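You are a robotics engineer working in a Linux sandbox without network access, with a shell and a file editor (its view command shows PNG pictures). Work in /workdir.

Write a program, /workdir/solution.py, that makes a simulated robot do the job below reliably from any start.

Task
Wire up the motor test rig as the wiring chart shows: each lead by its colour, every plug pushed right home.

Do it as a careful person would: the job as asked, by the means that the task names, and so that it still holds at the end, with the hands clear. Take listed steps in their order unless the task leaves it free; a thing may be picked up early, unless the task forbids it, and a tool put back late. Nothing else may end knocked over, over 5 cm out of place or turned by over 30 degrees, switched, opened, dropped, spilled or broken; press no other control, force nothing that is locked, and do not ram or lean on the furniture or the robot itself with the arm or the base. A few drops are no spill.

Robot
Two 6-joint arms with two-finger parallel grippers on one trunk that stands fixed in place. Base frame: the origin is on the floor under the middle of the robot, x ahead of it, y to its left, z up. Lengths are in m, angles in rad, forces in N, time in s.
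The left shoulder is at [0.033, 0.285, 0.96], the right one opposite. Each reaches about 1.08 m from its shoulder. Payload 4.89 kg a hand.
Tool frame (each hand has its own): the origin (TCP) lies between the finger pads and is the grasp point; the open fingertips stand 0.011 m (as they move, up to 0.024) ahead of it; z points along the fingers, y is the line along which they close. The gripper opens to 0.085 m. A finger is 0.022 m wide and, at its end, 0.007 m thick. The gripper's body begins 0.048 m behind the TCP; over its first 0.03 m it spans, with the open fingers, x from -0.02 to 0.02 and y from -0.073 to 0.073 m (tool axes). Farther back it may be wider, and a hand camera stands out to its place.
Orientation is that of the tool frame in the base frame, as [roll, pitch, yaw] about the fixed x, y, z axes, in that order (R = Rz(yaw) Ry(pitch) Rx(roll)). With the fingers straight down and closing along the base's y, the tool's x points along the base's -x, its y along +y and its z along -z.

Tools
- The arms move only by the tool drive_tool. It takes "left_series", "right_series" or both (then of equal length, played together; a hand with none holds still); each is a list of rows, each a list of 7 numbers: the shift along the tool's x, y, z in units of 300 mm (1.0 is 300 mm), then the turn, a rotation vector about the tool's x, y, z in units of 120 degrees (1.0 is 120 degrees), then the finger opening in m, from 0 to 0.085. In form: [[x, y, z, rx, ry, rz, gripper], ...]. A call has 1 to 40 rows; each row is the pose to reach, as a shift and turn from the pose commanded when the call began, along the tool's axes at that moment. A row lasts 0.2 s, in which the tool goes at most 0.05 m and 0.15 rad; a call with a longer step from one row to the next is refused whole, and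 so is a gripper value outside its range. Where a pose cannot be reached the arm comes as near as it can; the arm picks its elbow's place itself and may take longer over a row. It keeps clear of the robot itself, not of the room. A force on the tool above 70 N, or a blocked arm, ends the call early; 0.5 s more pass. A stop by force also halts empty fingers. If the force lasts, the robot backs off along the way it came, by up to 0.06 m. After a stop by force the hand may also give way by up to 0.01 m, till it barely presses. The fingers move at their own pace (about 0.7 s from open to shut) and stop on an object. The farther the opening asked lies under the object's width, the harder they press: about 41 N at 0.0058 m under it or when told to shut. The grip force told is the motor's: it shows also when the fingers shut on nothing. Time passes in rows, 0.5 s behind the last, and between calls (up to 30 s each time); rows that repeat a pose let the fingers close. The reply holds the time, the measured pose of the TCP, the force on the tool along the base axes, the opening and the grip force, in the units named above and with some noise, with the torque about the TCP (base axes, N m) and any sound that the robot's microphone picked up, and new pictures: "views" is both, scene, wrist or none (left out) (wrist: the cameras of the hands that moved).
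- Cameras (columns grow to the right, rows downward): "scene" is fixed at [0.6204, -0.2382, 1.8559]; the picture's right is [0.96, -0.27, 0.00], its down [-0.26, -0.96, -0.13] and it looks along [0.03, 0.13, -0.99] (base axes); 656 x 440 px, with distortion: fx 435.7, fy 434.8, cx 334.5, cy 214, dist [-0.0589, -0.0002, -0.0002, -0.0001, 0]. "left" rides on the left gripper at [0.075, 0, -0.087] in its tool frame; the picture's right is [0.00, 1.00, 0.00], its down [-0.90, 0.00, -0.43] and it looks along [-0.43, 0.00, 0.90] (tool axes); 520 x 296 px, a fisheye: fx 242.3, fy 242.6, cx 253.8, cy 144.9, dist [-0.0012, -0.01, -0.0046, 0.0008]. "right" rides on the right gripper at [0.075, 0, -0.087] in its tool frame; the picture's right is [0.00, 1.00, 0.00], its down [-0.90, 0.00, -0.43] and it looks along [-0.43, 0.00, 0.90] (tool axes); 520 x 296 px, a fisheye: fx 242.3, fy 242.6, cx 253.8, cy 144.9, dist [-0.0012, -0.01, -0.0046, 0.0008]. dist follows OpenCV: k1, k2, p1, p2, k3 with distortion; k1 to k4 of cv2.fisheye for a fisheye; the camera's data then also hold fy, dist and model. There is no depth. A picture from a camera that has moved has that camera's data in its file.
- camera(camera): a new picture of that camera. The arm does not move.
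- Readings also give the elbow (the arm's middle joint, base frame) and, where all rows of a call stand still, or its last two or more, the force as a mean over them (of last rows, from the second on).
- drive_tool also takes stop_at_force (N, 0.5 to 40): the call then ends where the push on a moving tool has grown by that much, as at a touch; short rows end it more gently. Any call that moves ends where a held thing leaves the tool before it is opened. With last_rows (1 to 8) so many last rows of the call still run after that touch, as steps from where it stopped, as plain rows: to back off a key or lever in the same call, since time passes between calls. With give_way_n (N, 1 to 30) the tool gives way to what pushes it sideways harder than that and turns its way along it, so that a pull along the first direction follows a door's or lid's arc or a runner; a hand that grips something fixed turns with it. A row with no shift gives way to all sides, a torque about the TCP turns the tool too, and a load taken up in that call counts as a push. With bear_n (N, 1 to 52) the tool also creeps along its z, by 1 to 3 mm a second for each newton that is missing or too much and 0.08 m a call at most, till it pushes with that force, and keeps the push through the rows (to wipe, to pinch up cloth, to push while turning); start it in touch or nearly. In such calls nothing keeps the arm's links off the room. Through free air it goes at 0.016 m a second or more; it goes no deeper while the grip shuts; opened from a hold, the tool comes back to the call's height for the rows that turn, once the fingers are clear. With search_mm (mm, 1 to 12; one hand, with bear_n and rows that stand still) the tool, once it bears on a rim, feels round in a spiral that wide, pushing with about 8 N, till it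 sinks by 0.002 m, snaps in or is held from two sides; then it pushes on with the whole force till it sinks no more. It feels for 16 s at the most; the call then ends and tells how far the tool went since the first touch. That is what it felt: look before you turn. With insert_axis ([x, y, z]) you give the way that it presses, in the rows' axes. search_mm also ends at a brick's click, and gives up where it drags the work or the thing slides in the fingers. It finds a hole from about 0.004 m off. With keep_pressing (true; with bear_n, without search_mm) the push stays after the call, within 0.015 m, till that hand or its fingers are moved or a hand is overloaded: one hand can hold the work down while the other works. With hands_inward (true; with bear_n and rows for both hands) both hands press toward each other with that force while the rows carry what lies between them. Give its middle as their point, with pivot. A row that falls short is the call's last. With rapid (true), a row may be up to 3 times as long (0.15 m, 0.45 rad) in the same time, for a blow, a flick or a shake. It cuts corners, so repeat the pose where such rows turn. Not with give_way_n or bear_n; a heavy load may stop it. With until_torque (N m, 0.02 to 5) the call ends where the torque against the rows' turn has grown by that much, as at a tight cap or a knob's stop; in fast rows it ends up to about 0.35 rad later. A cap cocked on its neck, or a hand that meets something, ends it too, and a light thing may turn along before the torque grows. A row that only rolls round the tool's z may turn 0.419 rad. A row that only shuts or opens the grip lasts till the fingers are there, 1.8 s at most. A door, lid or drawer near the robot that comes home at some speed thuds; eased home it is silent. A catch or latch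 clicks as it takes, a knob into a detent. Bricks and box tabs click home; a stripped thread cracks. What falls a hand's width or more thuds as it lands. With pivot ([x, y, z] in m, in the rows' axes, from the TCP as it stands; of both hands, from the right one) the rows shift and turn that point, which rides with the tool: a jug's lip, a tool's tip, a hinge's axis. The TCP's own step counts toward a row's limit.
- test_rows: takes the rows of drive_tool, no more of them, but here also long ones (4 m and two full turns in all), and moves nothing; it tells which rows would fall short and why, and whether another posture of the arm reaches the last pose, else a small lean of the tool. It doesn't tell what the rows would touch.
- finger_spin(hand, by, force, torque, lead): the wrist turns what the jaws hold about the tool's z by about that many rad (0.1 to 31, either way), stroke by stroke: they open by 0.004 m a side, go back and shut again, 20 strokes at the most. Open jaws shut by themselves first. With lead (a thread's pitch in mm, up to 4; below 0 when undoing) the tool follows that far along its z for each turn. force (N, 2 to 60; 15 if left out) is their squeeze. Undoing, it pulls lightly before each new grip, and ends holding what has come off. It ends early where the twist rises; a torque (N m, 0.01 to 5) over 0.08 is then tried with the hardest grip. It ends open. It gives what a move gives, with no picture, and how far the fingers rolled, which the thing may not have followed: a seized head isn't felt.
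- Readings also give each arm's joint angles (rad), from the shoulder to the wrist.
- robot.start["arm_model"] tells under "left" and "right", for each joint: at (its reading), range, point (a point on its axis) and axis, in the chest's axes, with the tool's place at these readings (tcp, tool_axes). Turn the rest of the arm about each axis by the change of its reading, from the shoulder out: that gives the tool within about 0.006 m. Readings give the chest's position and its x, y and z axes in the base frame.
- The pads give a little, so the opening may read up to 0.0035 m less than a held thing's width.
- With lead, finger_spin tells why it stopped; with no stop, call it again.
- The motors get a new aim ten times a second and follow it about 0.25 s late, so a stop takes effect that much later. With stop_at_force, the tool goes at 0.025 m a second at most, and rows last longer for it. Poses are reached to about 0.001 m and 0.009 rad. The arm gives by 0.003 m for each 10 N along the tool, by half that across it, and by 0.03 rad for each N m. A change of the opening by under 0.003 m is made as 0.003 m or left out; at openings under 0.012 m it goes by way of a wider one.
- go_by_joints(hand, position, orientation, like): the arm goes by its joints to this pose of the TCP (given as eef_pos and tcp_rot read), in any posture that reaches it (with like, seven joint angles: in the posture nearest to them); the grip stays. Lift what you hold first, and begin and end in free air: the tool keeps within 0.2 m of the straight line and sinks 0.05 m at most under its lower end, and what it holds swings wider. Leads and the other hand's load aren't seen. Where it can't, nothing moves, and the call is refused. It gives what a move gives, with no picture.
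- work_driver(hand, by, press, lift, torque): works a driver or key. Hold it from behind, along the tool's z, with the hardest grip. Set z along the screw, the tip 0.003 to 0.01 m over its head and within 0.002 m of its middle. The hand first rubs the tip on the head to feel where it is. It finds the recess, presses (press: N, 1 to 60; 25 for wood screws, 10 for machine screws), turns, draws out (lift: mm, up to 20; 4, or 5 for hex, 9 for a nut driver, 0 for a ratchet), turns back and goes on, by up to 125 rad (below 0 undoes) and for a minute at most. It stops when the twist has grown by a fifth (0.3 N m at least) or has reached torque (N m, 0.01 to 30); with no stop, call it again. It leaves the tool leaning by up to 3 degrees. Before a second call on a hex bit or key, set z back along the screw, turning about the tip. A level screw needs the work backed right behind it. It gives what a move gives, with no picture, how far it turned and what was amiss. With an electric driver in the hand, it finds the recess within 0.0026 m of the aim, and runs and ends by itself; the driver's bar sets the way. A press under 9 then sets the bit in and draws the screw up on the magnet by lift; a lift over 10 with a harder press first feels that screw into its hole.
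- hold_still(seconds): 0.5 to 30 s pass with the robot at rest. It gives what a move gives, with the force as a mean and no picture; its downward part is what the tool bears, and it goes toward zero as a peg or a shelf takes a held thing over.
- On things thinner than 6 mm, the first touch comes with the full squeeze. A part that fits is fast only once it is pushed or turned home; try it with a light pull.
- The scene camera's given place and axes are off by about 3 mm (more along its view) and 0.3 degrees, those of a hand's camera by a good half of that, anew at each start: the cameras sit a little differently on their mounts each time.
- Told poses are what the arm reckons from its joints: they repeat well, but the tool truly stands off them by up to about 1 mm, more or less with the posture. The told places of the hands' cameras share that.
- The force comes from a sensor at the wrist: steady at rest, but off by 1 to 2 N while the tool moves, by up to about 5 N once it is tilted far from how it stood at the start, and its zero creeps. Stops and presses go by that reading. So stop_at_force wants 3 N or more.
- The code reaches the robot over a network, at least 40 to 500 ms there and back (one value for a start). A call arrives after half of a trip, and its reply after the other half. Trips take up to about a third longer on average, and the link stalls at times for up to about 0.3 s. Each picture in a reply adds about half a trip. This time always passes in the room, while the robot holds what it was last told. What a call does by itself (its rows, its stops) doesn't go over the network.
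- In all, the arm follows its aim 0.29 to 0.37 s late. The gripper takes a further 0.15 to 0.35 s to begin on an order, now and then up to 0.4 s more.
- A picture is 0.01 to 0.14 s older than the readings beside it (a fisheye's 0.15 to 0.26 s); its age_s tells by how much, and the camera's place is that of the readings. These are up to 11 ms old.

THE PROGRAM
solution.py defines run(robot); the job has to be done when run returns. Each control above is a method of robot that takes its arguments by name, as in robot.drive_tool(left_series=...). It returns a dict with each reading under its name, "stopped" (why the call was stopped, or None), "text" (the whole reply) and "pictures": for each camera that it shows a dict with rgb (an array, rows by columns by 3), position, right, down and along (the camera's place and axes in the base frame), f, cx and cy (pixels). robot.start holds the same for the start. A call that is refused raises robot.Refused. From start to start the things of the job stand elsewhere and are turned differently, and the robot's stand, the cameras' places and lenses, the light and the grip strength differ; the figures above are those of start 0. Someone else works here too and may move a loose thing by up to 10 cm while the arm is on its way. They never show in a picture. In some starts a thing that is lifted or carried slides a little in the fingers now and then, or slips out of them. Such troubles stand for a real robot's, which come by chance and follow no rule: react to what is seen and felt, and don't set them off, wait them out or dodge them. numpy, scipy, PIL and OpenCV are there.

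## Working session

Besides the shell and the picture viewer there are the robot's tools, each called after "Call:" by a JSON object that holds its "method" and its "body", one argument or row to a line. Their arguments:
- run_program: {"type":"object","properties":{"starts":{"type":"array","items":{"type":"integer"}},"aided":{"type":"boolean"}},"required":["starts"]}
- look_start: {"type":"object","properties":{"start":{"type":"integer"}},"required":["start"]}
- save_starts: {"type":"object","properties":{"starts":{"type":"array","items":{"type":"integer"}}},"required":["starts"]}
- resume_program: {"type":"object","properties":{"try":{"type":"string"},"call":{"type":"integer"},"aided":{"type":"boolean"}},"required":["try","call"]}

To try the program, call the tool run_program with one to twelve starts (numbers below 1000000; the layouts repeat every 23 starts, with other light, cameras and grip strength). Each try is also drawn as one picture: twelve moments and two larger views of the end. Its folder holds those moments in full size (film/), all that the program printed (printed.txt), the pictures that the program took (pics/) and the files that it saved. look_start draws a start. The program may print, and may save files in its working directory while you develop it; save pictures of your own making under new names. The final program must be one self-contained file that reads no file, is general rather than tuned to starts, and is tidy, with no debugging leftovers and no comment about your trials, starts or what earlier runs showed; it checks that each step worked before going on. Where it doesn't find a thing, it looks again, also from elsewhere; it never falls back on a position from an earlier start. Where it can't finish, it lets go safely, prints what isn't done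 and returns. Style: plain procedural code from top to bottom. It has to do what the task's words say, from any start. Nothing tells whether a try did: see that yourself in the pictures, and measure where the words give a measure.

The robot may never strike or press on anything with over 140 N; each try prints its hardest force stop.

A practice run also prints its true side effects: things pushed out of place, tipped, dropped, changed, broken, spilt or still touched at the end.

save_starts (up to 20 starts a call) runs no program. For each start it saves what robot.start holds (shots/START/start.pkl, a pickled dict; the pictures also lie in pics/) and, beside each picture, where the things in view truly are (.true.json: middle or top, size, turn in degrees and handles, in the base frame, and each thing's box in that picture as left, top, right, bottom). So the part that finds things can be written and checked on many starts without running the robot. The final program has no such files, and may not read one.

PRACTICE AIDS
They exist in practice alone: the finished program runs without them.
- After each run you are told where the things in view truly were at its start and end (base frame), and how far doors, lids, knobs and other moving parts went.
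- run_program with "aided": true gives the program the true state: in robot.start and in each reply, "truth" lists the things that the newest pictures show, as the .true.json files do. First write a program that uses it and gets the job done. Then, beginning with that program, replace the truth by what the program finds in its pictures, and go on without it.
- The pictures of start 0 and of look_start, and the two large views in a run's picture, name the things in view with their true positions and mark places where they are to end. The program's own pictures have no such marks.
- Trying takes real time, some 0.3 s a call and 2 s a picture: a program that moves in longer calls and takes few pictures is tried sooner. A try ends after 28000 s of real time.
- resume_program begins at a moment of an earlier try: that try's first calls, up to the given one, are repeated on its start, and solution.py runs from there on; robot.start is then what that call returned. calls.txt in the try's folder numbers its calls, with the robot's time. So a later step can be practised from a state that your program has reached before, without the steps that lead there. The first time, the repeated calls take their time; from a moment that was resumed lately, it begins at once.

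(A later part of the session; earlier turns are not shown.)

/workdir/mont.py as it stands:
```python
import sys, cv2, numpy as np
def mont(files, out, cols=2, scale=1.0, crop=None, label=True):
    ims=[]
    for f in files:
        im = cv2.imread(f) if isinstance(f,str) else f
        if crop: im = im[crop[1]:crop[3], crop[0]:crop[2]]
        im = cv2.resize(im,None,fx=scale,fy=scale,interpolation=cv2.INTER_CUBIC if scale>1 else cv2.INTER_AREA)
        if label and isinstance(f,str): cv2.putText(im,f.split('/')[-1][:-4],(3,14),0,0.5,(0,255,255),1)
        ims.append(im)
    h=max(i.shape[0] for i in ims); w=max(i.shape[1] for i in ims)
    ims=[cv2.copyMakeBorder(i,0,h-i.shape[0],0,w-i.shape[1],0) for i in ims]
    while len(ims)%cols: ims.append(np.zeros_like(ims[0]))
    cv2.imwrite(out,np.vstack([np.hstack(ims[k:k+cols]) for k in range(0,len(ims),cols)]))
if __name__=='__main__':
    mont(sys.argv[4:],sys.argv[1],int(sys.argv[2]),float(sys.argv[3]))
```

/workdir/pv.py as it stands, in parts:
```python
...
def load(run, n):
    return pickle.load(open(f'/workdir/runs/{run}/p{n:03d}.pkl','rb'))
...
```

```bash
cd /workdir && python3 brief.py '015_*' | cut -c1-400; cat odd.py; cat pv.py; cat t30.py
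```

```text
015_start141 L3 11 3k 4g 9g 8k 5y 6b 2r 1r 0y:reachT 0y 7b
015_start145 L7 12 0y 3k 4g 6b 9g:reachT 7b 9g:blkT 9g 8k 5y 2r 1r
015_start146 L8 11 3k 4g 6b 9g 8k 0y 5y:reachT 5y 2r 1r 7b
015_start147 L9 10 0y 3k 4g 9g 8k 5y 2r 1r 6b 7b
015_start148 L10 11 3k 4g 6b 9g 7b 8k 0y 5y 2r:reachT 2r 1r
015_start149 L11 10 3k 4g 6b 9g 8k 0y 5y 2r 1r 7b
015_start151 L13 11 3k 4g 6b 9g 8k 0y 5y 7b:reachT 1r 2r 7b
015_start153 L15 10 3k 4g 6b 9g 8k 5y 2r 0y 1r 7b
015_start155 L17 15 3k 4g 9g 8k 0y 5y:reachT 5y 2r 1r 6b 7b:reachT 7b -- -- --
015_start156 L18 30 5y 3k 0y:reachT 2r 0y 4g 9g 8k:reachT 6b:reachT 6b 1r:reachT 1r 7b:reachT 7b -- -- --T -- -- -- -- -- --Tx -- -- --Tx -- -- --Tx --
015_start158 L20 13 0y 2r 9g 8k 3kS 5y 4g 3kS 3k 1r 6b:reachT 6b 7b
015_start159 L21 10 3k 4g 6b 7b 9g 8k 0y 5y 2r 1r
"""print the rounds of a run that did not end in a clean insertion"""
import sys,re,glob
for pat in sys.argv[1:]:
  for d in sorted(glob.glob(f'/workdir/runs/{pat}')):
    t=open(d+'/log.txt').read(); R=re.split(r'^(?=ROUND)',t,flags=re.M)
    print('==',d.split('/')[-1],len(R)-1,'rounds', [l[:200] for l in R[0].split('\n') if l.startswith('chart')][-1][-40:] if 'chart' in R[0] else R[0][:200])
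    for r in R[1:]:
        L=r.split('\n')
        stops=[l for l in L if l.startswith('      c') and 'stopped' in l and 'as much as was asked' not in l]
        main=r.split('inspect')[0]
        clean='take held' in r and main.count('push ')==2 and 'snap' in r and 'searched' not in r and not stops and 'Traceback' not in r
        if clean: continue
        out=[]
        for l in L:
            if l.startswith('ROUND'): out.append(re.sub(r' tries.*','',l).replace(' missing set()',''))
            elif l.startswith('      c'):
                if 'stopped' in l and not ('as much as' in l and 'push' in L[L.index(l)+1]): out.append('['+re.sub(r' +',' ',re.sub(r'r\[.*?\] ','',l))[:150]+']')
            elif l.strip() and 'inspect' not in l: out.append(re.sub(r' +',' ',l.replace('np.float64','')).strip()[:110])
        print(' | '.join(out))
import sys, pickle, cv2, numpy as np
from mont import mont
def load(run, n):
    return pickle.load(open(f'/workdir/runs/{run}/p{n:03d}.pkl','rb'))
if __name__=='__main__':
    run=sys.argv[1]; cols=int(sys.argv[2]); sc=float(sys.argv[3])
    ims=[]
    for n in sys.argv[4:]:
        im=load(run,int(n))['rgb'][...,::-1].copy()
        cv2.putText(im,n,(3,14),0,0.5,(0,255,255),1); ims.append(im)
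    mont(ims,'/workdir/tmp/pv.png',cols,sc)
import pickle,glob,sys,numpy as np
run,col=sys.argv[1:3]; last=None
for f in sorted(glob.glob(f'runs/{run}/p*.pkl')):
    p=pickle.load(open(f,'rb'))
    for t in p['truth']:
        if t['name'].startswith(col) and t['name'].endswith('plug') and t['centre'][2]>0.78 and t['centre'][0]>0.84:
            key=round(t['centre'][1],2); v=(tuple(t['centre']),t.get('yaw'),t.get('tilt'))
            last=last or {}
            if last.get(key)!=v: print(f[-7:-4],p['call'],v); last[key]=v
```

View /workdir/runs/015_start156/film.png

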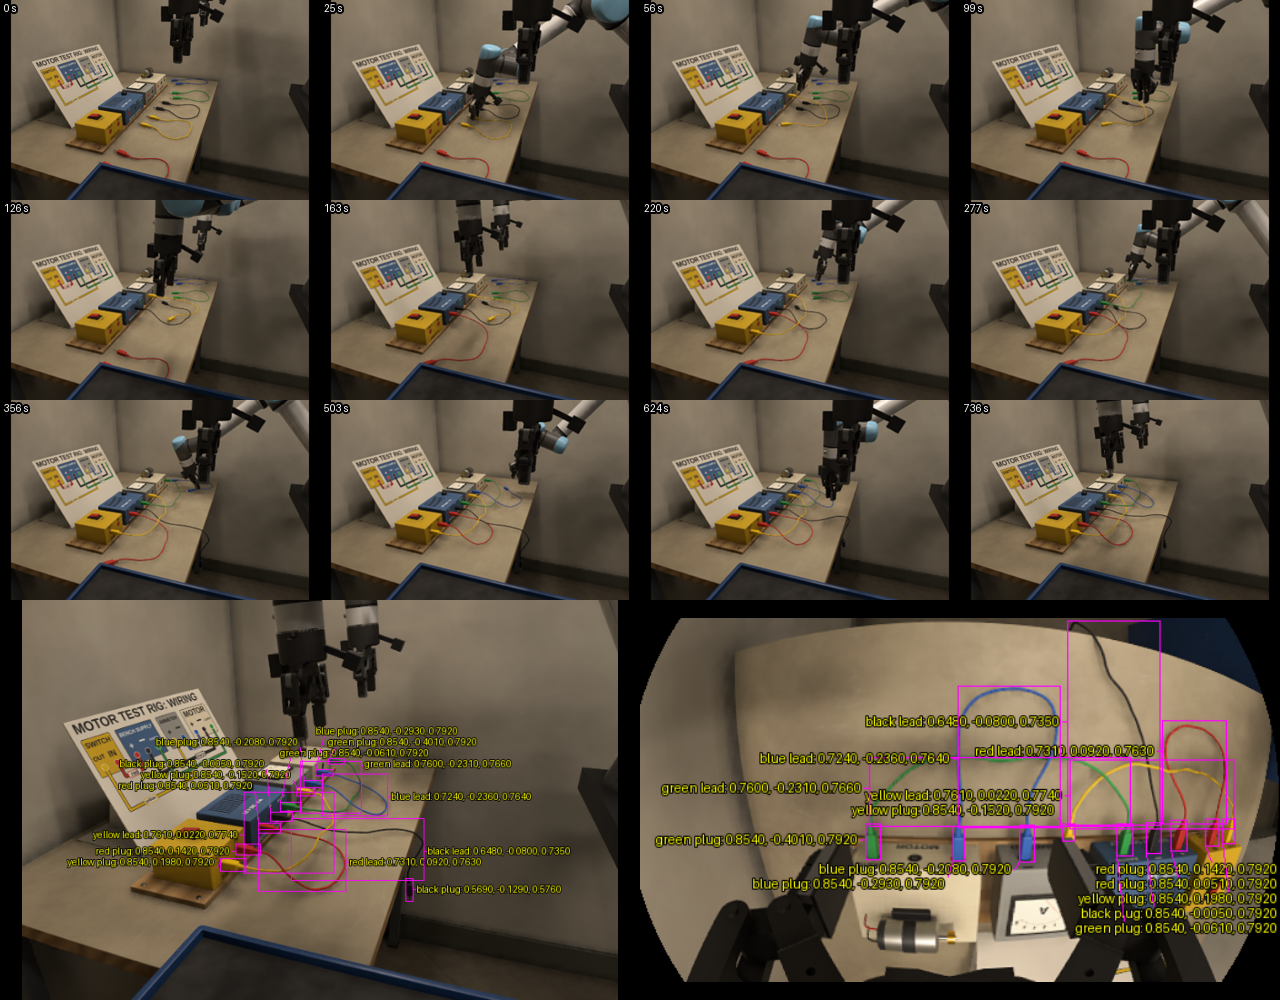

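```bash
cd /workdir && python3 odd.py '015_start156' | cut -c1-900 | head -24
```

```text
== 015_start156 30 rounds  'blue', 'blue', 'black', 'green'): 95})
ROUND 2 | socket 0 yellow [0.796 0.04 0.748 0.715 0. ] | take blocked [] | tug left 0.0 [0.762 0.01 0.748 0.495 0. ] [0.684 0.087 0.748 0.495 0. ] after [0.719 0.117 0.748 0.715 0. ] 0. | tug right 0.0 [ 0.66 -0.023 0.748 0.997 0. ] [ 0.624 -0.158 0.748 0.997 0. ] after [ 0.723 -0.045 0.748 0.715  | short 0.0 | cord 0.0032
ROUND 7 | socket 8 black [ 0.809 -0.12 0.748 -0.793 0. ] | take blocked [] | tug right 0.0 [ 0.715 -0.096 0.748 0.207 0. ] [ 0.594 -0.166 0.748 0.207 0. ] after [ 0.689 -0.149 0.748 -0.79 | tug right 0.0 [ 0.711 -0.093 0.748 0.176 0. ] [ 0.59 -0.163 0.748 0.176 0. ] after [ 0.69 -0.144 0.748 -0.793  | short 0.0 | [ c151 t307.0 r [ 0.709 -0.094 0.764] e[-0. -0.3 2. ] F[ 0. -0. 1.] w0.0160 stopped in row 8 (right hand): the force on the tool changed by as much as ] | cord 0.002
ROUND 8 missing {8} | socket 6 blue [ 0.798 -0.489 0.748 0.668 0. ] | take blocked [] | tug right -0.45 [ 0.764 -0.519 0.748 0.636 0. ] [ 0.665 -0.42 0.748 0.636 0. ] after [ 0.699 -0.39 0.748 0.668 | tug right -0.45 [ 0.764 -0.519 0.748 0.699 0. ] [ 0.665 -0.42 0.748 0.699 0. ] after [ 0.699 -0.39 0.748 0.668 | short 0.0 | [ c168 t345.2 r [ 0.77 -0.514 0.767] e[-0.3 -0.5 1.8] F[-0. 2. 0.] w0.0160 stopped in row 8 (right hand): the force on the tool changed by as much as w] | cord 0.002
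ROUND 10 missing {8} | socket 1 red [0.809 0.302 0.748 0.844 0. ] | take blocked [] | tug left -0.6 [0.809 0.302 0.748 0.844 0. ] [0.688 0.232 0.748 0.844 0. ] after [0.688 0.232 0.748 0.844 0. ]  | tug left 0.0 [0.779 0.267 0.748 0.719 0. ] [0.702 0.19 0.748 0.719 0. ] after [0.732 0.224 0.748 0.844 0. ] 0. | short 0.0 | [ c201 t414.1 l [0.778 0.266 0.764] e[-0. -0.2 2.8] F[ 0. -0. 1.] w0.0160 stopped in row 7 (left hand): the force on the tool changed by as much as was] | cord 0.0024
ROUND 12 missing {8} | socket 7 blue [ 0.831 -0.523 0.748 -0.882 0. ] | take blocked [] | tug right 0.45 [ 0.776 -0.458 0.748 -0.726 0. ] [ 0.677 -0.359 0.748 -0.726 0. ] after [ 0.734 -0.423 0.748 -0 | tug right 0.45 [ 0.776 -0.458 0.748 -0.757 0. ] [ 0.677 -0.359 0.748 -0.757 0. ] after [ 0.734 -0.423 0.748 -0 | short 0.0 | cord 0.0024
ROUND 14 missing {8}
ROUND 15 missing {8}
ROUND 16 missing {8} | ends [[0.653, 0.05, 0.748, 0.519, 0.0], [0.861, -0.365, 0.748, 1.455, 0.0]] | tug left 0.0 [0.613 0.027 0.748 0.456 0. ] [ 0.649 -0.108 0.748 0.456 0. ] after [ 0.689 -0.085 0.748 0.519 0. | tug left 0.0 [0.612 0.015 0.748 0.545 0. ] [ 0.648 -0.12 0.748 0.545 0. ] after [ 0.689 -0.085 0.748 0.519 0.  | short 0.0 | [ c279 t572.3 l [0.61 0.014 0.764] e[0.2 0.4 2.9] F[ 1. -0. 0.] w0.0164 stopped in row 8 (left hand): the force on the tool changed by as much as was a] | cord 0.002
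ROUND 17 missing {8}
ROUND 18 missing {8}
ROUND 19 missing {8} | ends [[0.69, -0.005, 0.748, 0.707, 0.0], [0.861, -0.128, 0.748, -1.488, 0.0], [0.668, -0.019, 0.748, 0.807, 0.
ROUND 20 missing {8}
ROUND 21 missing {8}
ROUND 22 missing {8} | ends [[0.694, -0.001, 0.748, 0.703, 0.0], [0.669, -0.016, 0.748, 0.835, 0.0]] | tug right 0.0 [ 0.637 -0.052 0.748 0.828 0. ] [ 0.637 -0.162 0.748 0.828 0. ] after [ 0.684 -0.105 0.748 0.703 | tug right 0.0 [ 0.639 -0.054 0.748 0.921 0. ] [ 0.667 -0.16 0.748 0.921 0. ] after [ 0.709 -0.1 0.748 0.703 0. | short 0.0 | [ c321 t634.3 r [ 0.638 -0.055 0.764] e[ 0.3 -0.1 2. ] F[0. 0. 1.] w0.0164 stopped in row 9 (right hand): the force on the tool changed by as much as w] | cord 0.002 | [ c323 t642.3 r [ 0.662 -0.14 0.772] e[-4.2 21.4 0.7] F[3. 1. 0.] w0.0020 stopped in row 27 (right hand): the force on the tool changed by as much as w]
ROUND 23 missing {8}
ROUND 24 missing {8}
ROUND 25 missing {8} | ends [[0.721, -0.007, 0.748, 0.626, 0.0], [0.859, -0.346, 0.748, -1.396, 0.0], [0.702, -0.013, 0.748, 0.787, 0 | tug right 0.0 [ 0.656 -0.061 0.748 0.756 0. ] [ 0.656 -0.141 0.748 0.756 0. ] after [ 0.699 -0.092 0.748 0.787 | tug right 0.0 [ 0.657 -0.062 0.748 0.912 0. ] [ 0.657 -0.172 0.748 0.912 0. ] after [ 0.699 -0.122 0.748 0.787 | short 0.0 | cord 0.002 | [ c353 t687.4 r [ 0.659 -0.097 0.773] e[ 2.5 76.6 1.8] F[3. 0. 0.] w0.0020 stopped in row 14 (right hand): the force on the tool changed by as much as ]
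ROUND 26 missing {8}
ROUND 27 missing {8}
ROUND 28 missing {8} | ends [[0.702, -0.021, 0.748, 0.714, 0.0], [0.678, 0.396, 0.748, -3.085, 0.0], [0.773, 0.408, 0.748, 0.218, 0.0 | tug right 0.0 [ 0.66 -0.059 0.748 0.714 0. ] [ 0.639 -0.136 0.748 0.714 0. ] after [ 0.681 -0.098 0.748 0.714  | tug right 0.0 [ 0.659 -0.058 0.748 0.807 0. ] [ 0.634 -0.101 0.748 0.807 0. ] after [ 0.677 -0.064 0.748 0.714 | short 0.0 | [ c379 t723.6 r [ 0.658 -0.058 0.764] e[0.1 0.7 1.9] F[ 0. -0. 0.] w0.0160 stopped in row 8 (right hand): the force on the tool changed by as much as w] | cord 0.002 | [ c381 t727.7 r [ 0.654 -0.07 0.773] e[21.1 32. 1.2] F[3. 0. 1.] w0.0020 stopped in row 8 (right hand): the force on the tool changed by as much as was]
ROUND 29 missing {8} | real time 1549
```

```bash
cd /workdir && python3 odd.py '015_start158' '015_start155' | cut -c1-1100 | head -24
```

```text
== 015_start158 13 rounds 'blue', 'blue', 'black', 'green'): 217})
ROUND 4 | socket 3 black [ 0.822 -0.069 0.747 -0.326 0. ] | p035 high l black [ 0.822 -0.066 0.747 -0.357 -0.001] ov 0.79 err [-3.6 -0.6 0.3 0.6 -6. ] | way [0.25, 0.0, 0.0, 0.0] 568 | [ c93 t194.1 l [ 0.816 -0.064 0.771] e[ 1. -0.8 4.1] F[ 0. -0. 2.] w0.0265 stopped in row 9 (left hand): the force on the tool changed by as much as wa] | short 0.0041 | p036 down l black [ 0.824 -0.066 0.747 -0.433 0.002] ov 0.80 err [ -3.3 0. 0.5 -2.8 -16.9] | off [0.0017 0.0012 0.0001] 0 | free 36 0.005 | take held [0.25, 0.45, 0.6] | p037 front l black [0.821 0.046 0.791 0.074 0.004] ov 0.68 err [ 5.4 1.8 0.3 5.3 -11.8] held-err [ -2.7 0. 0.3 | push 0.007 10 False depth 1.3 [-2. -0.4 -0.2] {'snap'} | [ c100 t230.3 l [0.824 0.044 0.824] e[ 6.5 -0.5 9.4] F[-2. 0. 0.] w0.0140 stopped in row 3 (left hand): it sank and bears again, or is held from two si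] | searched 5.5 [-2.4 0.2 0.4] | push 0.0306 34 False depth 5.8 [-4.4 0.2 1.5] set()
ROUND 7 | socket 3 black [0.738 0.028 0.747 0.047 0. ] | p052 high l black [ 0.739 0.029 0.748 -0.007 0. ] ov 0.81 err [ -2. 1.7 -2.1 -12.4 -8. ] | way [0.25, -0.02, 0.0, 0.0] 487 | short 0.0 | p053 down l black [ 0.75 0.028 0.747 0.009 -0. ] ov 0.55 err [ 8.4 -2. -2.7 -13.5 -10. ] | off [0. 0. 0.] 0 | free 290 0.086 | take held [0.25, 0.45, 0.1, 0.6] | p054 front l black [0.821 0.045 0.792 0.037 0.002] ov 0.65 err [ 6.9 0.6 0.4 -10.9 -9.9] held-err [ -1.9 1.9 0 | push 0.007 10 False depth 1.3 [-0.5 -0.9 0.2] {'snap'} | [ c160 t400.6 l [0.822 0.046 0.813] e[4.4 1.9 2.4] F[-2. -1. 1.] w0.0195 stopped in row 3 (left hand): it sank and bears again, or is held from two sid] | searched 5.5 [-2. -1.1 0.8] | push 0.0306 34 False depth 6.0 [-5.2 -0.4 0.9] set()
ROUND 10 | socket 6 blue [ 0.767 -0.357 0.747 -1.063 0. ] | take blocked [] | tug right 0.0 [ 0.703 -0.228 0.747 -0.157 0. ] [ 0.604 -0.129 0.747 -0.157 0. ] after [ 0.688 -0.246 0.747 -1. | tug right 0.0 [ 0.695 -0.226 0.747 -0.001 0. ] [ 0.574 -0.156 0.747 -0.001 0. ] after [ 0.677 -0.263 0.747 -1. | short 0.0 | [ c216 t539.6 r [ 0.693 -0.226 0.764] e[-0.2 0.4 2.8] F[-0. -0. 1.] w0.0164 stopped in row 5 (right hand): the force on the tool changed by as much as ] | cord 0.0023
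== 015_start155 15 rounds 'blue', 'blue', 'black', 'green'): 184})
ROUND 5 | socket 5 yellow [ 0.817 -0.026 0.747 -0.475 0. ] | take blocked [] | tug left 0.0 [ 0.72 0.016 0.747 -0.506 0. ] [ 0.599 0.086 0.747 -0.506 0. ] after [ 0.693 0.038 0.747 -0.475 0 | tug left 0.0 [ 0.731 0.014 0.747 -0.381 0. ] [ 0.625 0.042 0.747 -0.381 0. ] after [ 0.713 0.009 0.747 -0.475  | short 0.0 | [ c118 t217.5 l [0.729 0.015 0.764] e[-0.2 0.4 3.2] F[ 0. -0. 1.] w0.0158 stopped in row 6 (left hand): the force on the tool changed by as much as was] | cord 0.0014
ROUND 10 | socket 7 blue [ 0.803 -0.426 0.747 -0.935 0. ] | take blocked [] | tug right 0.0 [ 0.759 -0.379 0.747 -0.466 0. ] [ 0.66 -0.28 0.747 -0.466 0. ] after [ 0.704 -0.327 0.747 -0.93 | tug right 0.0 [ 0.75 -0.375 0.747 -0.373 0. ] [ 0.651 -0.276 0.747 -0.373 0. ] after [ 0.704 -0.327 0.747 -0.9 | short 0.0 | [ c208 t400.1 r [ 0.748 -0.374 0.764] e[0.4 0.3 3.2] F[0. 0. 0.] w0.0155 stopped in row 7 (right hand): the force on the tool changed by as much as was] | cord 0.0029
ROUND 12 missing {8}
ROUND 13 missing {8}
ROUND 14 missing {8} | push 0.03509999999999999 40 False depth 18.3 [-3.5 0.2 1. ] set() | p116 gap -0.0017948710552534285 r black [ 0.844 -0.297 0.792 0.001 0. ] ov 0.00 err [-0.7 -0.1 -0.4 0. 0. ] | real time 1352
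```

```bash
cd /workdir && awk '/^ROUND 7 /,/^ROUND 8 /' runs/015_start156/log.txt | cut -c1-260; echo; awk '/^ROUND 4 /,/^ROUND 5 /' runs/015_start158/log.txt | cut -c1-260;
```

```text
ROUND 7 missing set() tries {5: 1, 3: 1, 0: 2, 2: 1, 4: 1, 9: 1}
socket 8 black [ 0.809 -0.12   0.748 -0.793  0.   ]
take blocked []
      c144 t293.7 r [ 0.732 -0.304  1.01 ] e[ 0.2 -1.  -0.4] r[ 4. -4. -1.] F[0. 0. 0.] w0.0260 
      c145 t295.0 r [ 0.732 -0.304  1.01 ] e[ 0.2 -1.  -0.4] r[ 4. -4. -1.] F[0. 0. 0.] w0.0260 
tug right 0.0 [ 0.715 -0.096  0.748  0.207  0.   ] [ 0.594 -0.166  0.748  0.207  0.   ] after [ 0.689 -0.149  0.748 -0.793  0.   ] 0.024 51 [0. 0. 0. 0.]
      c146 t298.2 r [ 0.713 -0.096  0.866] e[-0.1 -0.1 -0.2] r[1. 4. 4.] F[ 1. -0.  0.] w0.0260 l [0.531 0.319 1.072] e[0.4 1.6 1.2] r[-3. -2. -2.] F[0. 0. 0.] w0.0852 
tug right 0.0 [ 0.711 -0.093  0.748  0.176  0.   ] [ 0.59  -0.163  0.748  0.176  0.   ] after [ 0.69  -0.144  0.748 -0.793  0.   ] 0.022 51 [0. 0. 0. 0.]
      c148 t300.5 r [ 0.709 -0.094  0.866] e[-0.1 -0.4 -0.3] r[ 2. -3.  0.] F[ 1. -0.  0.] w0.0260 l [0.53  0.318 1.072] e[0.2 1.1 0.9] r[-3. -2. -2.] F[0. 0. 0.] w0.0852 
      c149 t302.2 r [ 0.709 -0.094  0.786] e[ 0.2 -0.5 -0.2] r[ 2. -3.  0.] F[ 0. -0.  0.] w0.0160 
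      c150 t304.8 r [ 0.709 -0.094  0.766] e[ 0.3 -0.5 -0.3] r[ 2. -3.  0.] F[0. 0. 0.] w0.0160 
short 0.0
      c151 t307.0 r [ 0.709 -0.094  0.764] e[-0.  -0.3  2. ] r[ 2. -3.  0.] F[ 0. -0.  1.] w0.0160 stopped in row 8 (right hand): the force on the tool changed by as much as was asked; the 
      c152 t308.7 r [ 0.709 -0.094  0.764] e[0. 0. 0.] r[0. 0. 0.] F[-0.  0.  1.] w0.0020 
cord 0.002
      c153 t317.3 r [ 0.588 -0.164  0.771] e[ 0.1 -0.1 -0.4] r[ 2. -3. -2.] F[1. 0. 0.] w0.0020 
      c154 t319.0 r [ 0.588 -0.164  0.771] e[ 0.2 -0.1 -0.4] r[ 2. -3. -2.] F[1. 0. 0.] w0.0260 
      c155 t320.8 r [ 0.588 -0.164  0.861] e[ 0.1 -0.3 -0.2] r[ 2.  0. -2.] F[ 0.  0. -0.] w0.0260 
      c156 t323.5 l [0.66  0.198 0.982] e[-0.2  0.8  1.3] r[-2.  1. -0.] F[ 1. -0.  0.] w0.0852 r [ 0.661 -0.403  0.981] e[-0.6 -0.3 -0.3] r[-2. -1. -0.] F[ 0. -0.  0.] w0.0852 
ROUND 8 missing {8} tries {5: 1, 3: 1, 0: 2, 2: 1, 4: 1, 9: 1, 8: 1}

ROUND 4 missing set() tries {0: 1, 2: 1, 9: 1, 8: 1}
socket 3 black [ 0.822 -0.069  0.747 -0.326  0.   ]
      c89 t186.8 l [ 0.813 -0.067  0.866] e[-1.5 -0.7 -0.9] r[ 3.  3. -1.] F[ 0. -0. -0.] w0.0265 r [ 0.53  -0.352  1.069] e[ 1.  -0.1 -1. ] r[-2.  2.  5.] F[-0.  0.  0.] w0.0853 
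      c90 t188.4 l [ 0.815 -0.066  0.867] e[ 0.4  0.  -0.1] r[-6. -1. -0.] F[-0.  0.  0.] w0.0265 
  p035 high l black [ 0.822 -0.066  0.747 -0.357 -0.001] ov 0.79 err [-3.6 -0.6  0.3  0.6 -6. ]
way [0.25, 0.0, 0.0, 0.0] 568
      c92 t191.4 l [ 0.815 -0.064  0.786] e[ 0.3 -0.8 -0.7] r[-4.  0.  3.] F[ 0. -0. -0.] w0.0265 
      c93 t194.1 l [ 0.816 -0.064  0.771] e[ 1.  -0.8  4.1] r[-2. -2.  2.] F[ 0. -0.  2.] w0.0265 stopped in row 9 (left hand): the force on the tool changed by as much as was asked; the c
short 0.0041
  p036 down l black [ 0.824 -0.066  0.747 -0.433  0.002] ov 0.80 err [ -3.3   0.    0.5  -2.8 -16.9]
off [0.0017 0.0012 0.0001] 0
      c95 t196.8 l [ 0.815 -0.064  0.77 ] e[-0.2  0.1 -0.4] r[-0.  0.  2.] F[0. 0. 2.] w0.0140 
free 36 0.005
      c96 t199.8 l [ 0.788 -0.059  0.772] e[-0.1  0.  -0.7] r[-1.  0. -0.] F[ 1. -0. -1.] w0.0140 
take held [0.25, 0.45, 0.6]
      c97 t211.2 l [0.804 0.044 0.815] e[ 0.4 -0.1 -0.2] r[-2. -2. -4.] F[-1.  0.  0.] w0.0140 
  p037 front l black [0.821 0.046 0.791 0.074 0.004] ov 0.68 err [  5.4   1.8   0.3   5.3 -11.8] held-err [ -2.7   0.    0.3   0.6 -11.9]
      c99 t215.6 l [0.817 0.044 0.814] e[-5.1  0.1 -0.8] r[ 1.  7. -3.] F[-2. -0. -0.] w0.0140 stopped in row 13 (left hand): the force on the tool changed by as much as was asked; the 
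push 0.007 10 False depth 1.3 [-2.  -0.4 -0.2] {'snap'}
      c100 t230.3 l [0.824 0.044 0.824] e[ 6.5 -0.5  9.4] r[-18.  98.  45.] F[-2.  0.  0.] w0.0140 stopped in row 3 (left hand): it sank and bears again, or is held from two sides; the comm
searched 5.5 [-2.4  0.2  0.4]
      c101 t233.2 l [0.824 0.043 0.824] e[-24.5  -0.8   0.3] r[23. 13.  0.] F[-4.  0.  2.] w0.0140 stopped in row 10 (left hand): the force on the tool changed by as much as was asked; the 
push 0.0306 34 False depth 5.8 [-4.4  0.2  1.5] set()
      c102 t235.2 l [0.824 0.043 0.824] e[-3.   0.2 -0.1] r[-8. -2. -0.] F[-14.   2.   3.] w0.0140 
      c103 t239.4 l [0.793 0.044 0.852] e[ 0.9  0.4 -1.7] r[-13. -15.  -0.] F[ 0. -0.  0.] w0.0140 
      c104 t243.8 l [0.722 0.025 0.852] e[ 0.8  0.4 -2.1] r[-6. -7. -0.] F[-0. -0. -0.] w0.0140 
      c105 t245.8 l [0.723 0.025 0.787] e[ 1.7  0.6 -2.1] r[ -4. -16.   1.] F[-0.  0.  1.] w0.0140 
      c106 t248.6 l [0.724 0.024 0.77 ] e[ 2.4 -0.2  1.2] r[ -4. -21.   1.] F[-2.  1.  6.] w0.0140 
      c107 t251.0 l [0.724 0.024 0.77 ] e[ 2.5 -0.2  1.2] r[ -2. -23.   1.] F[-1.  0.  1.] w0.0255 
      c108 t253.0 l [0.722 0.026 0.858] e[ 0.6  1.1 -1.7] r[ -6. -14.  -0.] F[-1. -0. -0.] w0.0255 
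      c109 t256.0 l [0.66  0.25  0.975] e[ 0.1  1.9 -4.9] r[ -7. -16.  -5.] F[-1.  1.  1.] w0.0853 r [ 0.66  -0.353  0.979] e[ 0.8 -0.2 -0.9] r[-4.  1.  5.] F[-0. -0.  0.] w0.0853 
ROUND 5 missing set() tries {0: 1, 2: 1, 9: 1, 8: 1, 3: 1}
```

```bash
cd /workdir && grep -n "pop\|inspect\|^ROUND\|gap" runs/015_start155/log.txt | cut -c1-150 | sed -n '1,200p' | awk 'NR>8' | head -90
```

```text
115:ROUND 4 missing set() tries {3: 1, 4: 1, 9: 1, 8: 1}
140:  p038 gap -0.00045302307884776544 l yellow [ 0.845  0.247  0.792 -0.001  0.   ] ov 0.00 err [-0.3 -1.3 -0.1 -0.   0. ]
142:ROUND 5 missing set() tries {3: 1, 4: 1, 9: 1, 8: 1, 0: 1}
162:ROUND 6 missing set() tries {3: 1, 4: 1, 9: 1, 8: 1, 0: 1, 5: 1}
186:  p047 gap -0.00013664139042350587 r yellow [ 0.844 -0.102  0.792  0.001  0.   ] ov 0.00 err [-0.9 -0.1 -0.4  0.   0. ]
188:ROUND 7 missing set() tries {3: 1, 4: 1, 9: 1, 8: 1, 0: 1, 5: 2}
212:  p053 gap -0.0003001161793597801 l red [ 0.845  0.1    0.792 -0.001  0.   ] ov 0.00 err [-0.4 -1.3 -0.1 -0.   0. ]
214:ROUND 8 missing set() tries {3: 1, 4: 1, 9: 1, 8: 1, 0: 1, 5: 2, 2: 1}
238:  p059 gap -0.0009211131755242352 l red [ 0.845  0.191  0.792 -0.001  0.   ] ov 0.00 err [-0.4 -1.3 -0.1 -0.   0. ]
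240:ROUND 9 missing set() tries {3: 1, 4: 1, 9: 1, 8: 1, 0: 1, 5: 2, 2: 1, 1: 1}
266:  p065 gap -0.00027617356497802725 r blue [ 0.844 -0.158  0.792  0.001  0.   ] ov 0.00 err [-0.8 -0.1 -0.4  0.   0. ]
268:ROUND 10 missing set() tries {3: 1, 4: 1, 9: 1, 8: 1, 0: 1, 5: 2, 2: 1, 1: 1, 6: 1}
288:ROUND 11 missing set() tries {3: 1, 4: 1, 9: 1, 8: 1, 0: 1, 5: 2, 2: 1, 1: 1, 6: 1, 7: 1}
311:  p074 gap -0.0005529354502355928 r blue [ 0.844 -0.243  0.792  0.001  0.   ] ov 0.00 err [-0.8 -0.1 -0.2  0.  -1. ]
313:  p075 inspect 0 -0.0006925546327407502 0.0001469769211522345 l yellow [ 0.845  0.247  0.792 -0.001  0.   ] ov 0.00 err [-0.3 -1.3 -0.1 -0.   0. ]
316:  p076 inspect 1 -0.0012159320834707367 -0.00032111317552423527 l red [ 0.845  0.191  0.792 -0.001  0.   ] ov 0.00 err [-0.4 -1.3 -0.1 -0.   0. ]
318:  p077 inspect 2 0.0006809197313460587 0.00029988382064021987 l red [ 0.845  0.1    0.792 -0.001  0.   ] ov 0.00 err [-0.4 -1.3 -0.1 -0.   0. ]
328:  p078 gap -0.0006891987380133885 l red [ 0.845  0.1    0.792 -0.001  0.   ] ov 0.00 err [-0.4 -1.3 -0.1 -0.   0. ]
334:  p079 inspect 3 -0.0013671974392703914 -0.002463225936149449 l black [ 0.845  0.044  0.792 -0.001  0.   ] ov 0.00 err [-0.5 -1.3 -0.1 -0.   0. ]
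344:  p080 gap -0.0033261575502884933 l black [ 0.845  0.044  0.792 -0.001  0.   ] ov 0.00 err [-0.5 -1.3 -0.1 -0.   0. ]
350:  p081 inspect 4 -0.0005707904749133151 3.566704102361481e-05 r green [ 0.844 -0.011  0.792  0.001  0.   ] ov 0.00 err [-1.  -0.1 -0.4  0.   0. ]
353:  p082 inspect 5 0.0003957497097988767 0.0004633586095764941 r yellow [ 0.844 -0.102  0.792  0.001  0.   ] ov 0.00 err [-0.9 -0.1 -0.4  0.   0. ]
355:  p083 inspect 6 -0.00047757075222995896 0.0003238264350219727 r blue [ 0.844 -0.158  0.792  0.001  0.   ] ov 0.00 err [-0.8 -0.1 -0.4  0.   0. ]
357:  p084 inspect 7 -0.0004476858707699524 4.706454976440716e-05 r blue [ 0.844 -0.243  0.792  0.001  0.   ] ov 0.00 err [-0.8 -0.1 -0.2  0.  -1. ]
359:  p085 inspect 8 -0.0015580647579485178 -1 r black [ 0.844 -0.297  0.792  0.001  0.   ] ov 0.00 err [-0.7 -0.1 -0.4  0.   0. ]
369:  p086 gap None r black [ 0.844 -0.297  0.792  0.001  0.   ] ov 0.00 err [-0.7 -0.1 -0.4  0.   0. ]
374:  p087 inspect 9 -0.0009946796560818365 -0.00021111024446147225 r green [ 0.844 -0.351  0.792  0.001  0.   ] ov 0.00 err [-0.7 -0.1 -0.4  0.   0. 
377:  p088 inspect 0 -0.000693852622582973 0.0001469769211522345 l yellow [ 0.845  0.247  0.792 -0.001  0.   ] ov 0.00 err [-0.3 -1.3 -0.1 -0.   0. ]
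379:  p089 inspect 1 -0.0008117462088848768 -0.00032111317552423527 l red [ 0.845  0.191  0.792 -0.001  0.   ] ov 0.00 err [-0.4 -1.3 -0.1 -0.   0. ]
381:  p090 inspect 2 -0.0005069117372535487 -8.919873801338854e-05 l red [ 0.845  0.1    0.792 -0.001  0.   ] ov 0.00 err [-0.4 -1.3 -0.1 -0.   0. ]
384:  p091 inspect 3 -0.003438318678963234 -0.0027261575502884935 l black [ 0.845  0.044  0.792 -0.001  0.   ] ov 0.00 err [-0.5 -1.3 -0.1 -0.   0. ]
388:  p092 inspect 4 -0.0005484692618120818 3.566704102361481e-05 r green [ 0.844 -0.011  0.792  0.001  0.   ] ov 0.00 err [-1.  -0.1 -0.4  0.   0. ]
390:  p093 inspect 5 0.0005863400623071259 0.0004633586095764941 r yellow [ 0.844 -0.102  0.792  0.001  0.   ] ov 0.00 err [-0.9 -0.1 -0.4  0.   0. ]
401:  p094 gap 0.0003828800689984063 r yellow [ 0.844 -0.102  0.792  0.001  0.   ] ov 0.00 err [-0.9 -0.1 -0.4  0.   0. ]
406:  p095 inspect 6 -0.0003909165563258793 0.0003238264350219727 r blue [ 0.844 -0.158  0.792  0.001  0.   ] ov 0.00 err [-0.8 -0.1 -0.4  0.   0. ]
408:  p096 inspect 7 -0.0007469037724088211 4.706454976440716e-05 r blue [ 0.844 -0.243  0.792  0.001  0.   ] ov 0.00 err [-0.8 -0.1 -0.2  0.  -1. ]
410:  p097 inspect 9 -0.0010214018116621558 -0.00021111024446147225 r green [ 0.844 -0.351  0.792  0.001  0.   ] ov 0.00 err [-0.7 -0.1 -0.4  0.   0. 
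413:  p098 inspect 0 -0.0005353456183016005 0.0001469769211522345 l yellow [ 0.845  0.247  0.792 -0.001  0.   ] ov 0.00 err [-0.3 -1.3 -0.1 -0.   0. ]
415:  p099 inspect 1 -0.0011154659098789217 -0.00032111317552423527 l red [ 0.845  0.191  0.792 -0.001  0.   ] ov 0.00 err [-0.4 -1.3 -0.1 -0.   0. ]
417:  p100 inspect 2 -0.00021342843979279408 -8.919873801338854e-05 l red [ 0.845  0.1    0.792 -0.001  0.   ] ov 0.00 err [-0.4 -1.3 -0.1 -0.   0. ]
420:  p101 inspect 3 None -0.0027261575502884935 l black [ 0.845  0.044  0.792 -0.001  0.   ] ov 0.00 err [-0.5 -1.3 -0.1 -0.   0. ]
422:  p102 inspect 3 -0.0013028741370184824 -1 l black [ 0.845  0.044  0.792 -0.001  0.   ] ov 0.00 err [-0.5 -1.3 -0.1 -0.   0. ]
432:  p103 gap -0.00332883776997182 l black [ 0.845  0.044  0.792 -0.001  0.   ] ov 0.00 err [-0.5 -1.3 -0.1 -0.   0. ]
438:  p104 inspect 4 -0.0004659567568771304 3.566704102361481e-05 r green [ 0.844 -0.011  0.792  0.001  0.   ] ov 0.00 err [-1.  -0.1 -0.4  0.   0. ]
440:  p105 inspect 5 0.0008798241562411845 0.0009828800689984062 r yellow [ 0.844 -0.102  0.792  0.001  0.   ] ov 0.00 err [-0.9 -0.1 -0.4  0.   0. ]
442:  p106 inspect 6 -0.0007322755795994319 0.0003238264350219727 r blue [ 0.844 -0.158  0.792  0.001  0.   ] ov 0.00 err [-0.8 -0.1 -0.4  0.   0. ]
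444:  p107 inspect 7 -0.0004857374470477148 4.706454976440716e-05 r blue [ 0.844 -0.243  0.792  0.001  0.   ] ov 0.00 err [-0.8 -0.1 -0.2  0.  -1. ]
447:  p108 inspect 9 -0.0007533732125604396 -0.00021111024446147225 r green [ 0.844 -0.351  0.792  0.001  0.   ] ov 0.00 err [-0.7 -0.1 -0.4  0.   0. 
449:ROUND 12 missing {8} tries {3: 1, 4: 1, 9: 1, 8: 1, 0: 1, 5: 2, 2: 1, 1: 1, 6: 1, 7: 2}
451:ROUND 13 missing {8} tries {3: 1, 4: 1, 9: 1, 8: 1, 0: 1, 5: 2, 2: 1, 1: 1, 6: 1, 7: 2}
453:ROUND 14 missing {8} tries {3: 1, 4: 1, 9: 1, 8: 1, 0: 1, 5: 2, 2: 1, 1: 1, 6: 1, 7: 2}
455:  p115 inspect 8 -0.0006192176869053399 -1 r black [ 0.844 -0.297  0.792  0.001  0.   ] ov 0.00 err [-0.7 -0.1 -0.4  0.   0. ]
465:  p116 gap -0.0017948710552534285 r black [ 0.844 -0.297  0.792  0.001  0.   ] ov 0.00 err [-0.7 -0.1 -0.4  0.   0. ]
470:  p117 inspect 0 -0.000569468214898429 0.0001469769211522345 l yellow [ 0.845  0.247  0.792 -0.001  0.   ] ov 0.00 err [-0.3 -1.3 -0.1 -0.   0. ]
473:  p118 inspect 1 -0.0009595118971815232 -0.00032111317552423527 l red [ 0.845  0.191  0.792 -0.001  0.   ] ov 0.00 err [-0.4 -1.3 -0.1 -0.   0. ]
475:  p119 inspect 2 -0.0005453627952405546 -8.919873801338854e-05 l red [ 0.845  0.1    0.792 -0.001  0.   ] ov 0.00 err [-0.4 -1.3 -0.1 -0.   0. ]
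477:  p120 inspect 3 -0.003606988203224278 -0.0027288377699718203 l black [ 0.845  0.044  0.792 -0.001  0.   ] ov 0.00 err [-0.5 -1.3 -0.1 -0.   0. ]
481:  p121 inspect 4 -0.0003987527230959777 3.566704102361481e-05 r green [ 0.844 -0.011  0.792  0.001  0.   ] ov 0.00 err [-1.  -0.1 -0.4  0.   0. ]
483:  p122 inspect 5 0.0005218805771848266 0.0009828800689984062 r yellow [ 0.844 -0.102  0.792  0.001  0.   ] ov 0.00 err [-0.9 -0.1 -0.4  0.   0. ]
486:  p123 inspect 6 -0.000566963194638441 0.0003238264350219727 r blue [ 0.844 -0.158  0.792  0.001  0.   ] ov 0.00 err [-0.8 -0.1 -0.4  0.   0. ]
488:  p124 inspect 7 -0.0008315999081484025 4.706454976440716e-05 r blue [ 0.844 -0.243  0.792  0.001  0.   ] ov 0.00 err [-0.8 -0.1 -0.2  0.  -1. ]
490:  p125 inspect 8 -0.0027529049616381255 -0.0011948710552534287 r black [ 0.844 -0.297  0.792  0.001  0.   ] ov 0.00 err [-0.7 -0.1 -0.4  0.   0. ]
493:  p126 inspect 9 -0.0006367661622748814 -0.00021111024446147225 r green [ 0.844 -0.351  0.792  0.001  0.   ] ov 0.00 err [-0.7 -0.1 -0.4  0.   0. 
```

```bash
cd /workdir && python3 - <<'E'
import pickle,glob
for f in sorted(glob.glob('runs/015_start156/p*.pkl')):
    p=pickle.load(open(f,'rb'))
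    if 140<=p['call']<=160 or 270<=p['call']<=330: print(f[-7:-4],p['call'],p['hand'],[(t['centre'],t.get('yaw'),t.get('tilt')) for t in p['truth'] if t['name']=='black plug'])
E
python3 pv.py 015_start156 2 1.2 49 50 51 52 53 54
```

```text
047 140 right [([0.854, -0.005, 0.792], -90.0, 90), ([0.817, -0.125, 0.748], -134.0, 83)]
048 142 left [([0.854, -0.005, 0.792], -90.0, 90), ([0.817, -0.125, 0.748], -134.0, 83)]
049 143 right [([0.854, -0.005, 0.792], -90.0, 90), ([0.817, -0.125, 0.748], -134.0, 83)]
050 147 right [([0.854, -0.005, 0.792], -90.0, 90), ([0.817, -0.125, 0.748], -134.0, 83)]
051 157 left [([0.854, -0.005, 0.792], -90.0, 90), ([0.554, -0.085, 0.588], 174.0, 28)]
052 158 right [([0.854, -0.005, 0.792], -90.0, 90), ([0.588, 0.046, 0.564], -176.0, 18)]
085 270 right [([0.854, -0.005, 0.792], -90.0, 90), ([0.565, -0.007, 0.561], -178.0, 7)]
086 272 right [([0.854, -0.005, 0.792], -90.0, 90), ([0.565, -0.007, 0.561], -178.0, 7)]
087 275 left [([0.854, -0.005, 0.792], -90.0, 90), ([0.565, -0.007, 0.561], -178.0, 7)]
088 285 left [([0.854, -0.005, 0.792], -90.0, 90), ([0.574, -0.123, 0.586], -149.0, 9)]
089 286 right [([0.854, -0.005, 0.792], -90.0, 90), ([0.574, -0.123, 0.586], -149.0, 9)]
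090 288 left [([0.854, -0.005, 0.792], -90.0, 90), ([0.574, -0.123, 0.586], -149.0, 9)]
091 289 right [([0.854, -0.005, 0.792], -90.0, 90), ([0.574, -0.123, 0.586], -149.0, 9)]
092 291 left [([0.854, -0.005, 0.792], -90.0, 90), ([0.574, -0.123, 0.586], -149.0, 9)]
093 292 right [([0.854, -0.005, 0.792], -90.0, 90), ([0.574, -0.123, 0.586], -149.0, 9)]
094 294 right [([0.854, -0.005, 0.792], -90.0, 90), ([0.574, -0.123, 0.586], -149.0, 9)]
095 296 right [([0.854, -0.005, 0.792], -90.0, 90), ([0.574, -0.123, 0.586], -149.0, 9)]
096 299 right [([0.854, -0.005, 0.792], -90.0, 90), ([0.574, -0.123, 0.586], -149.0, 9)]
097 301 left [([0.854, -0.005, 0.792], -90.0, 90), ([0.574, -0.123, 0.586], -149.0, 9)]
098 302 right [([0.854, -0.005, 0.792], -90.0, 90), ([0.574, -0.123, 0.586], -149.0, 9)]
099 304 left [([0.854, -0.005, 0.792], -90.0, 90), ([0.574, -0.123, 0.586], -149.0, 9)]
100 305 right [([0.854, -0.005, 0.792], -90.0, 90), ([0.574, -0.123, 0.586], -149.0, 9)]
101 307 left [([0.854, -0.005, 0.792], -90.0, 90), ([0.574, -0.123, 0.586], -149.0, 9)]
102 308 right [([0.854, -0.005, 0.792], -90.0, 90), ([0.574, -0.123, 0.586], -149.0, 9)]
103 310 right [([0.854, -0.005, 0.792], -90.0, 90), ([0.574, -0.123, 0.586], -149.0, 9)]
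104 312 right [([0.854, -0.005, 0.792], -90.0, 90), ([0.574, -0.123, 0.586], -149.0, 9)]
105 314 right [([0.854, -0.005, 0.792], -90.0, 90), ([0.574, -0.123, 0.586], -149.0, 9)]
106 317 right [([0.854, -0.005, 0.792], -90.0, 90), ([0.574, -0.123, 0.586], -149.0, 9)]
107 327 left [([0.854, -0.005, 0.792], -89.0, 90), ([0.572, -0.144, 0.591], -152.0, 10)]
108 328 right [([0.854, -0.005, 0.792], -89.0, 90), ([0.572, -0.144, 0.591], -152.0, 10)]
109 330 left [([0.854, -0.005, 0.792], -89.0, 90), ([0.572, -0.144, 0.591], -152.0, 10)]
```

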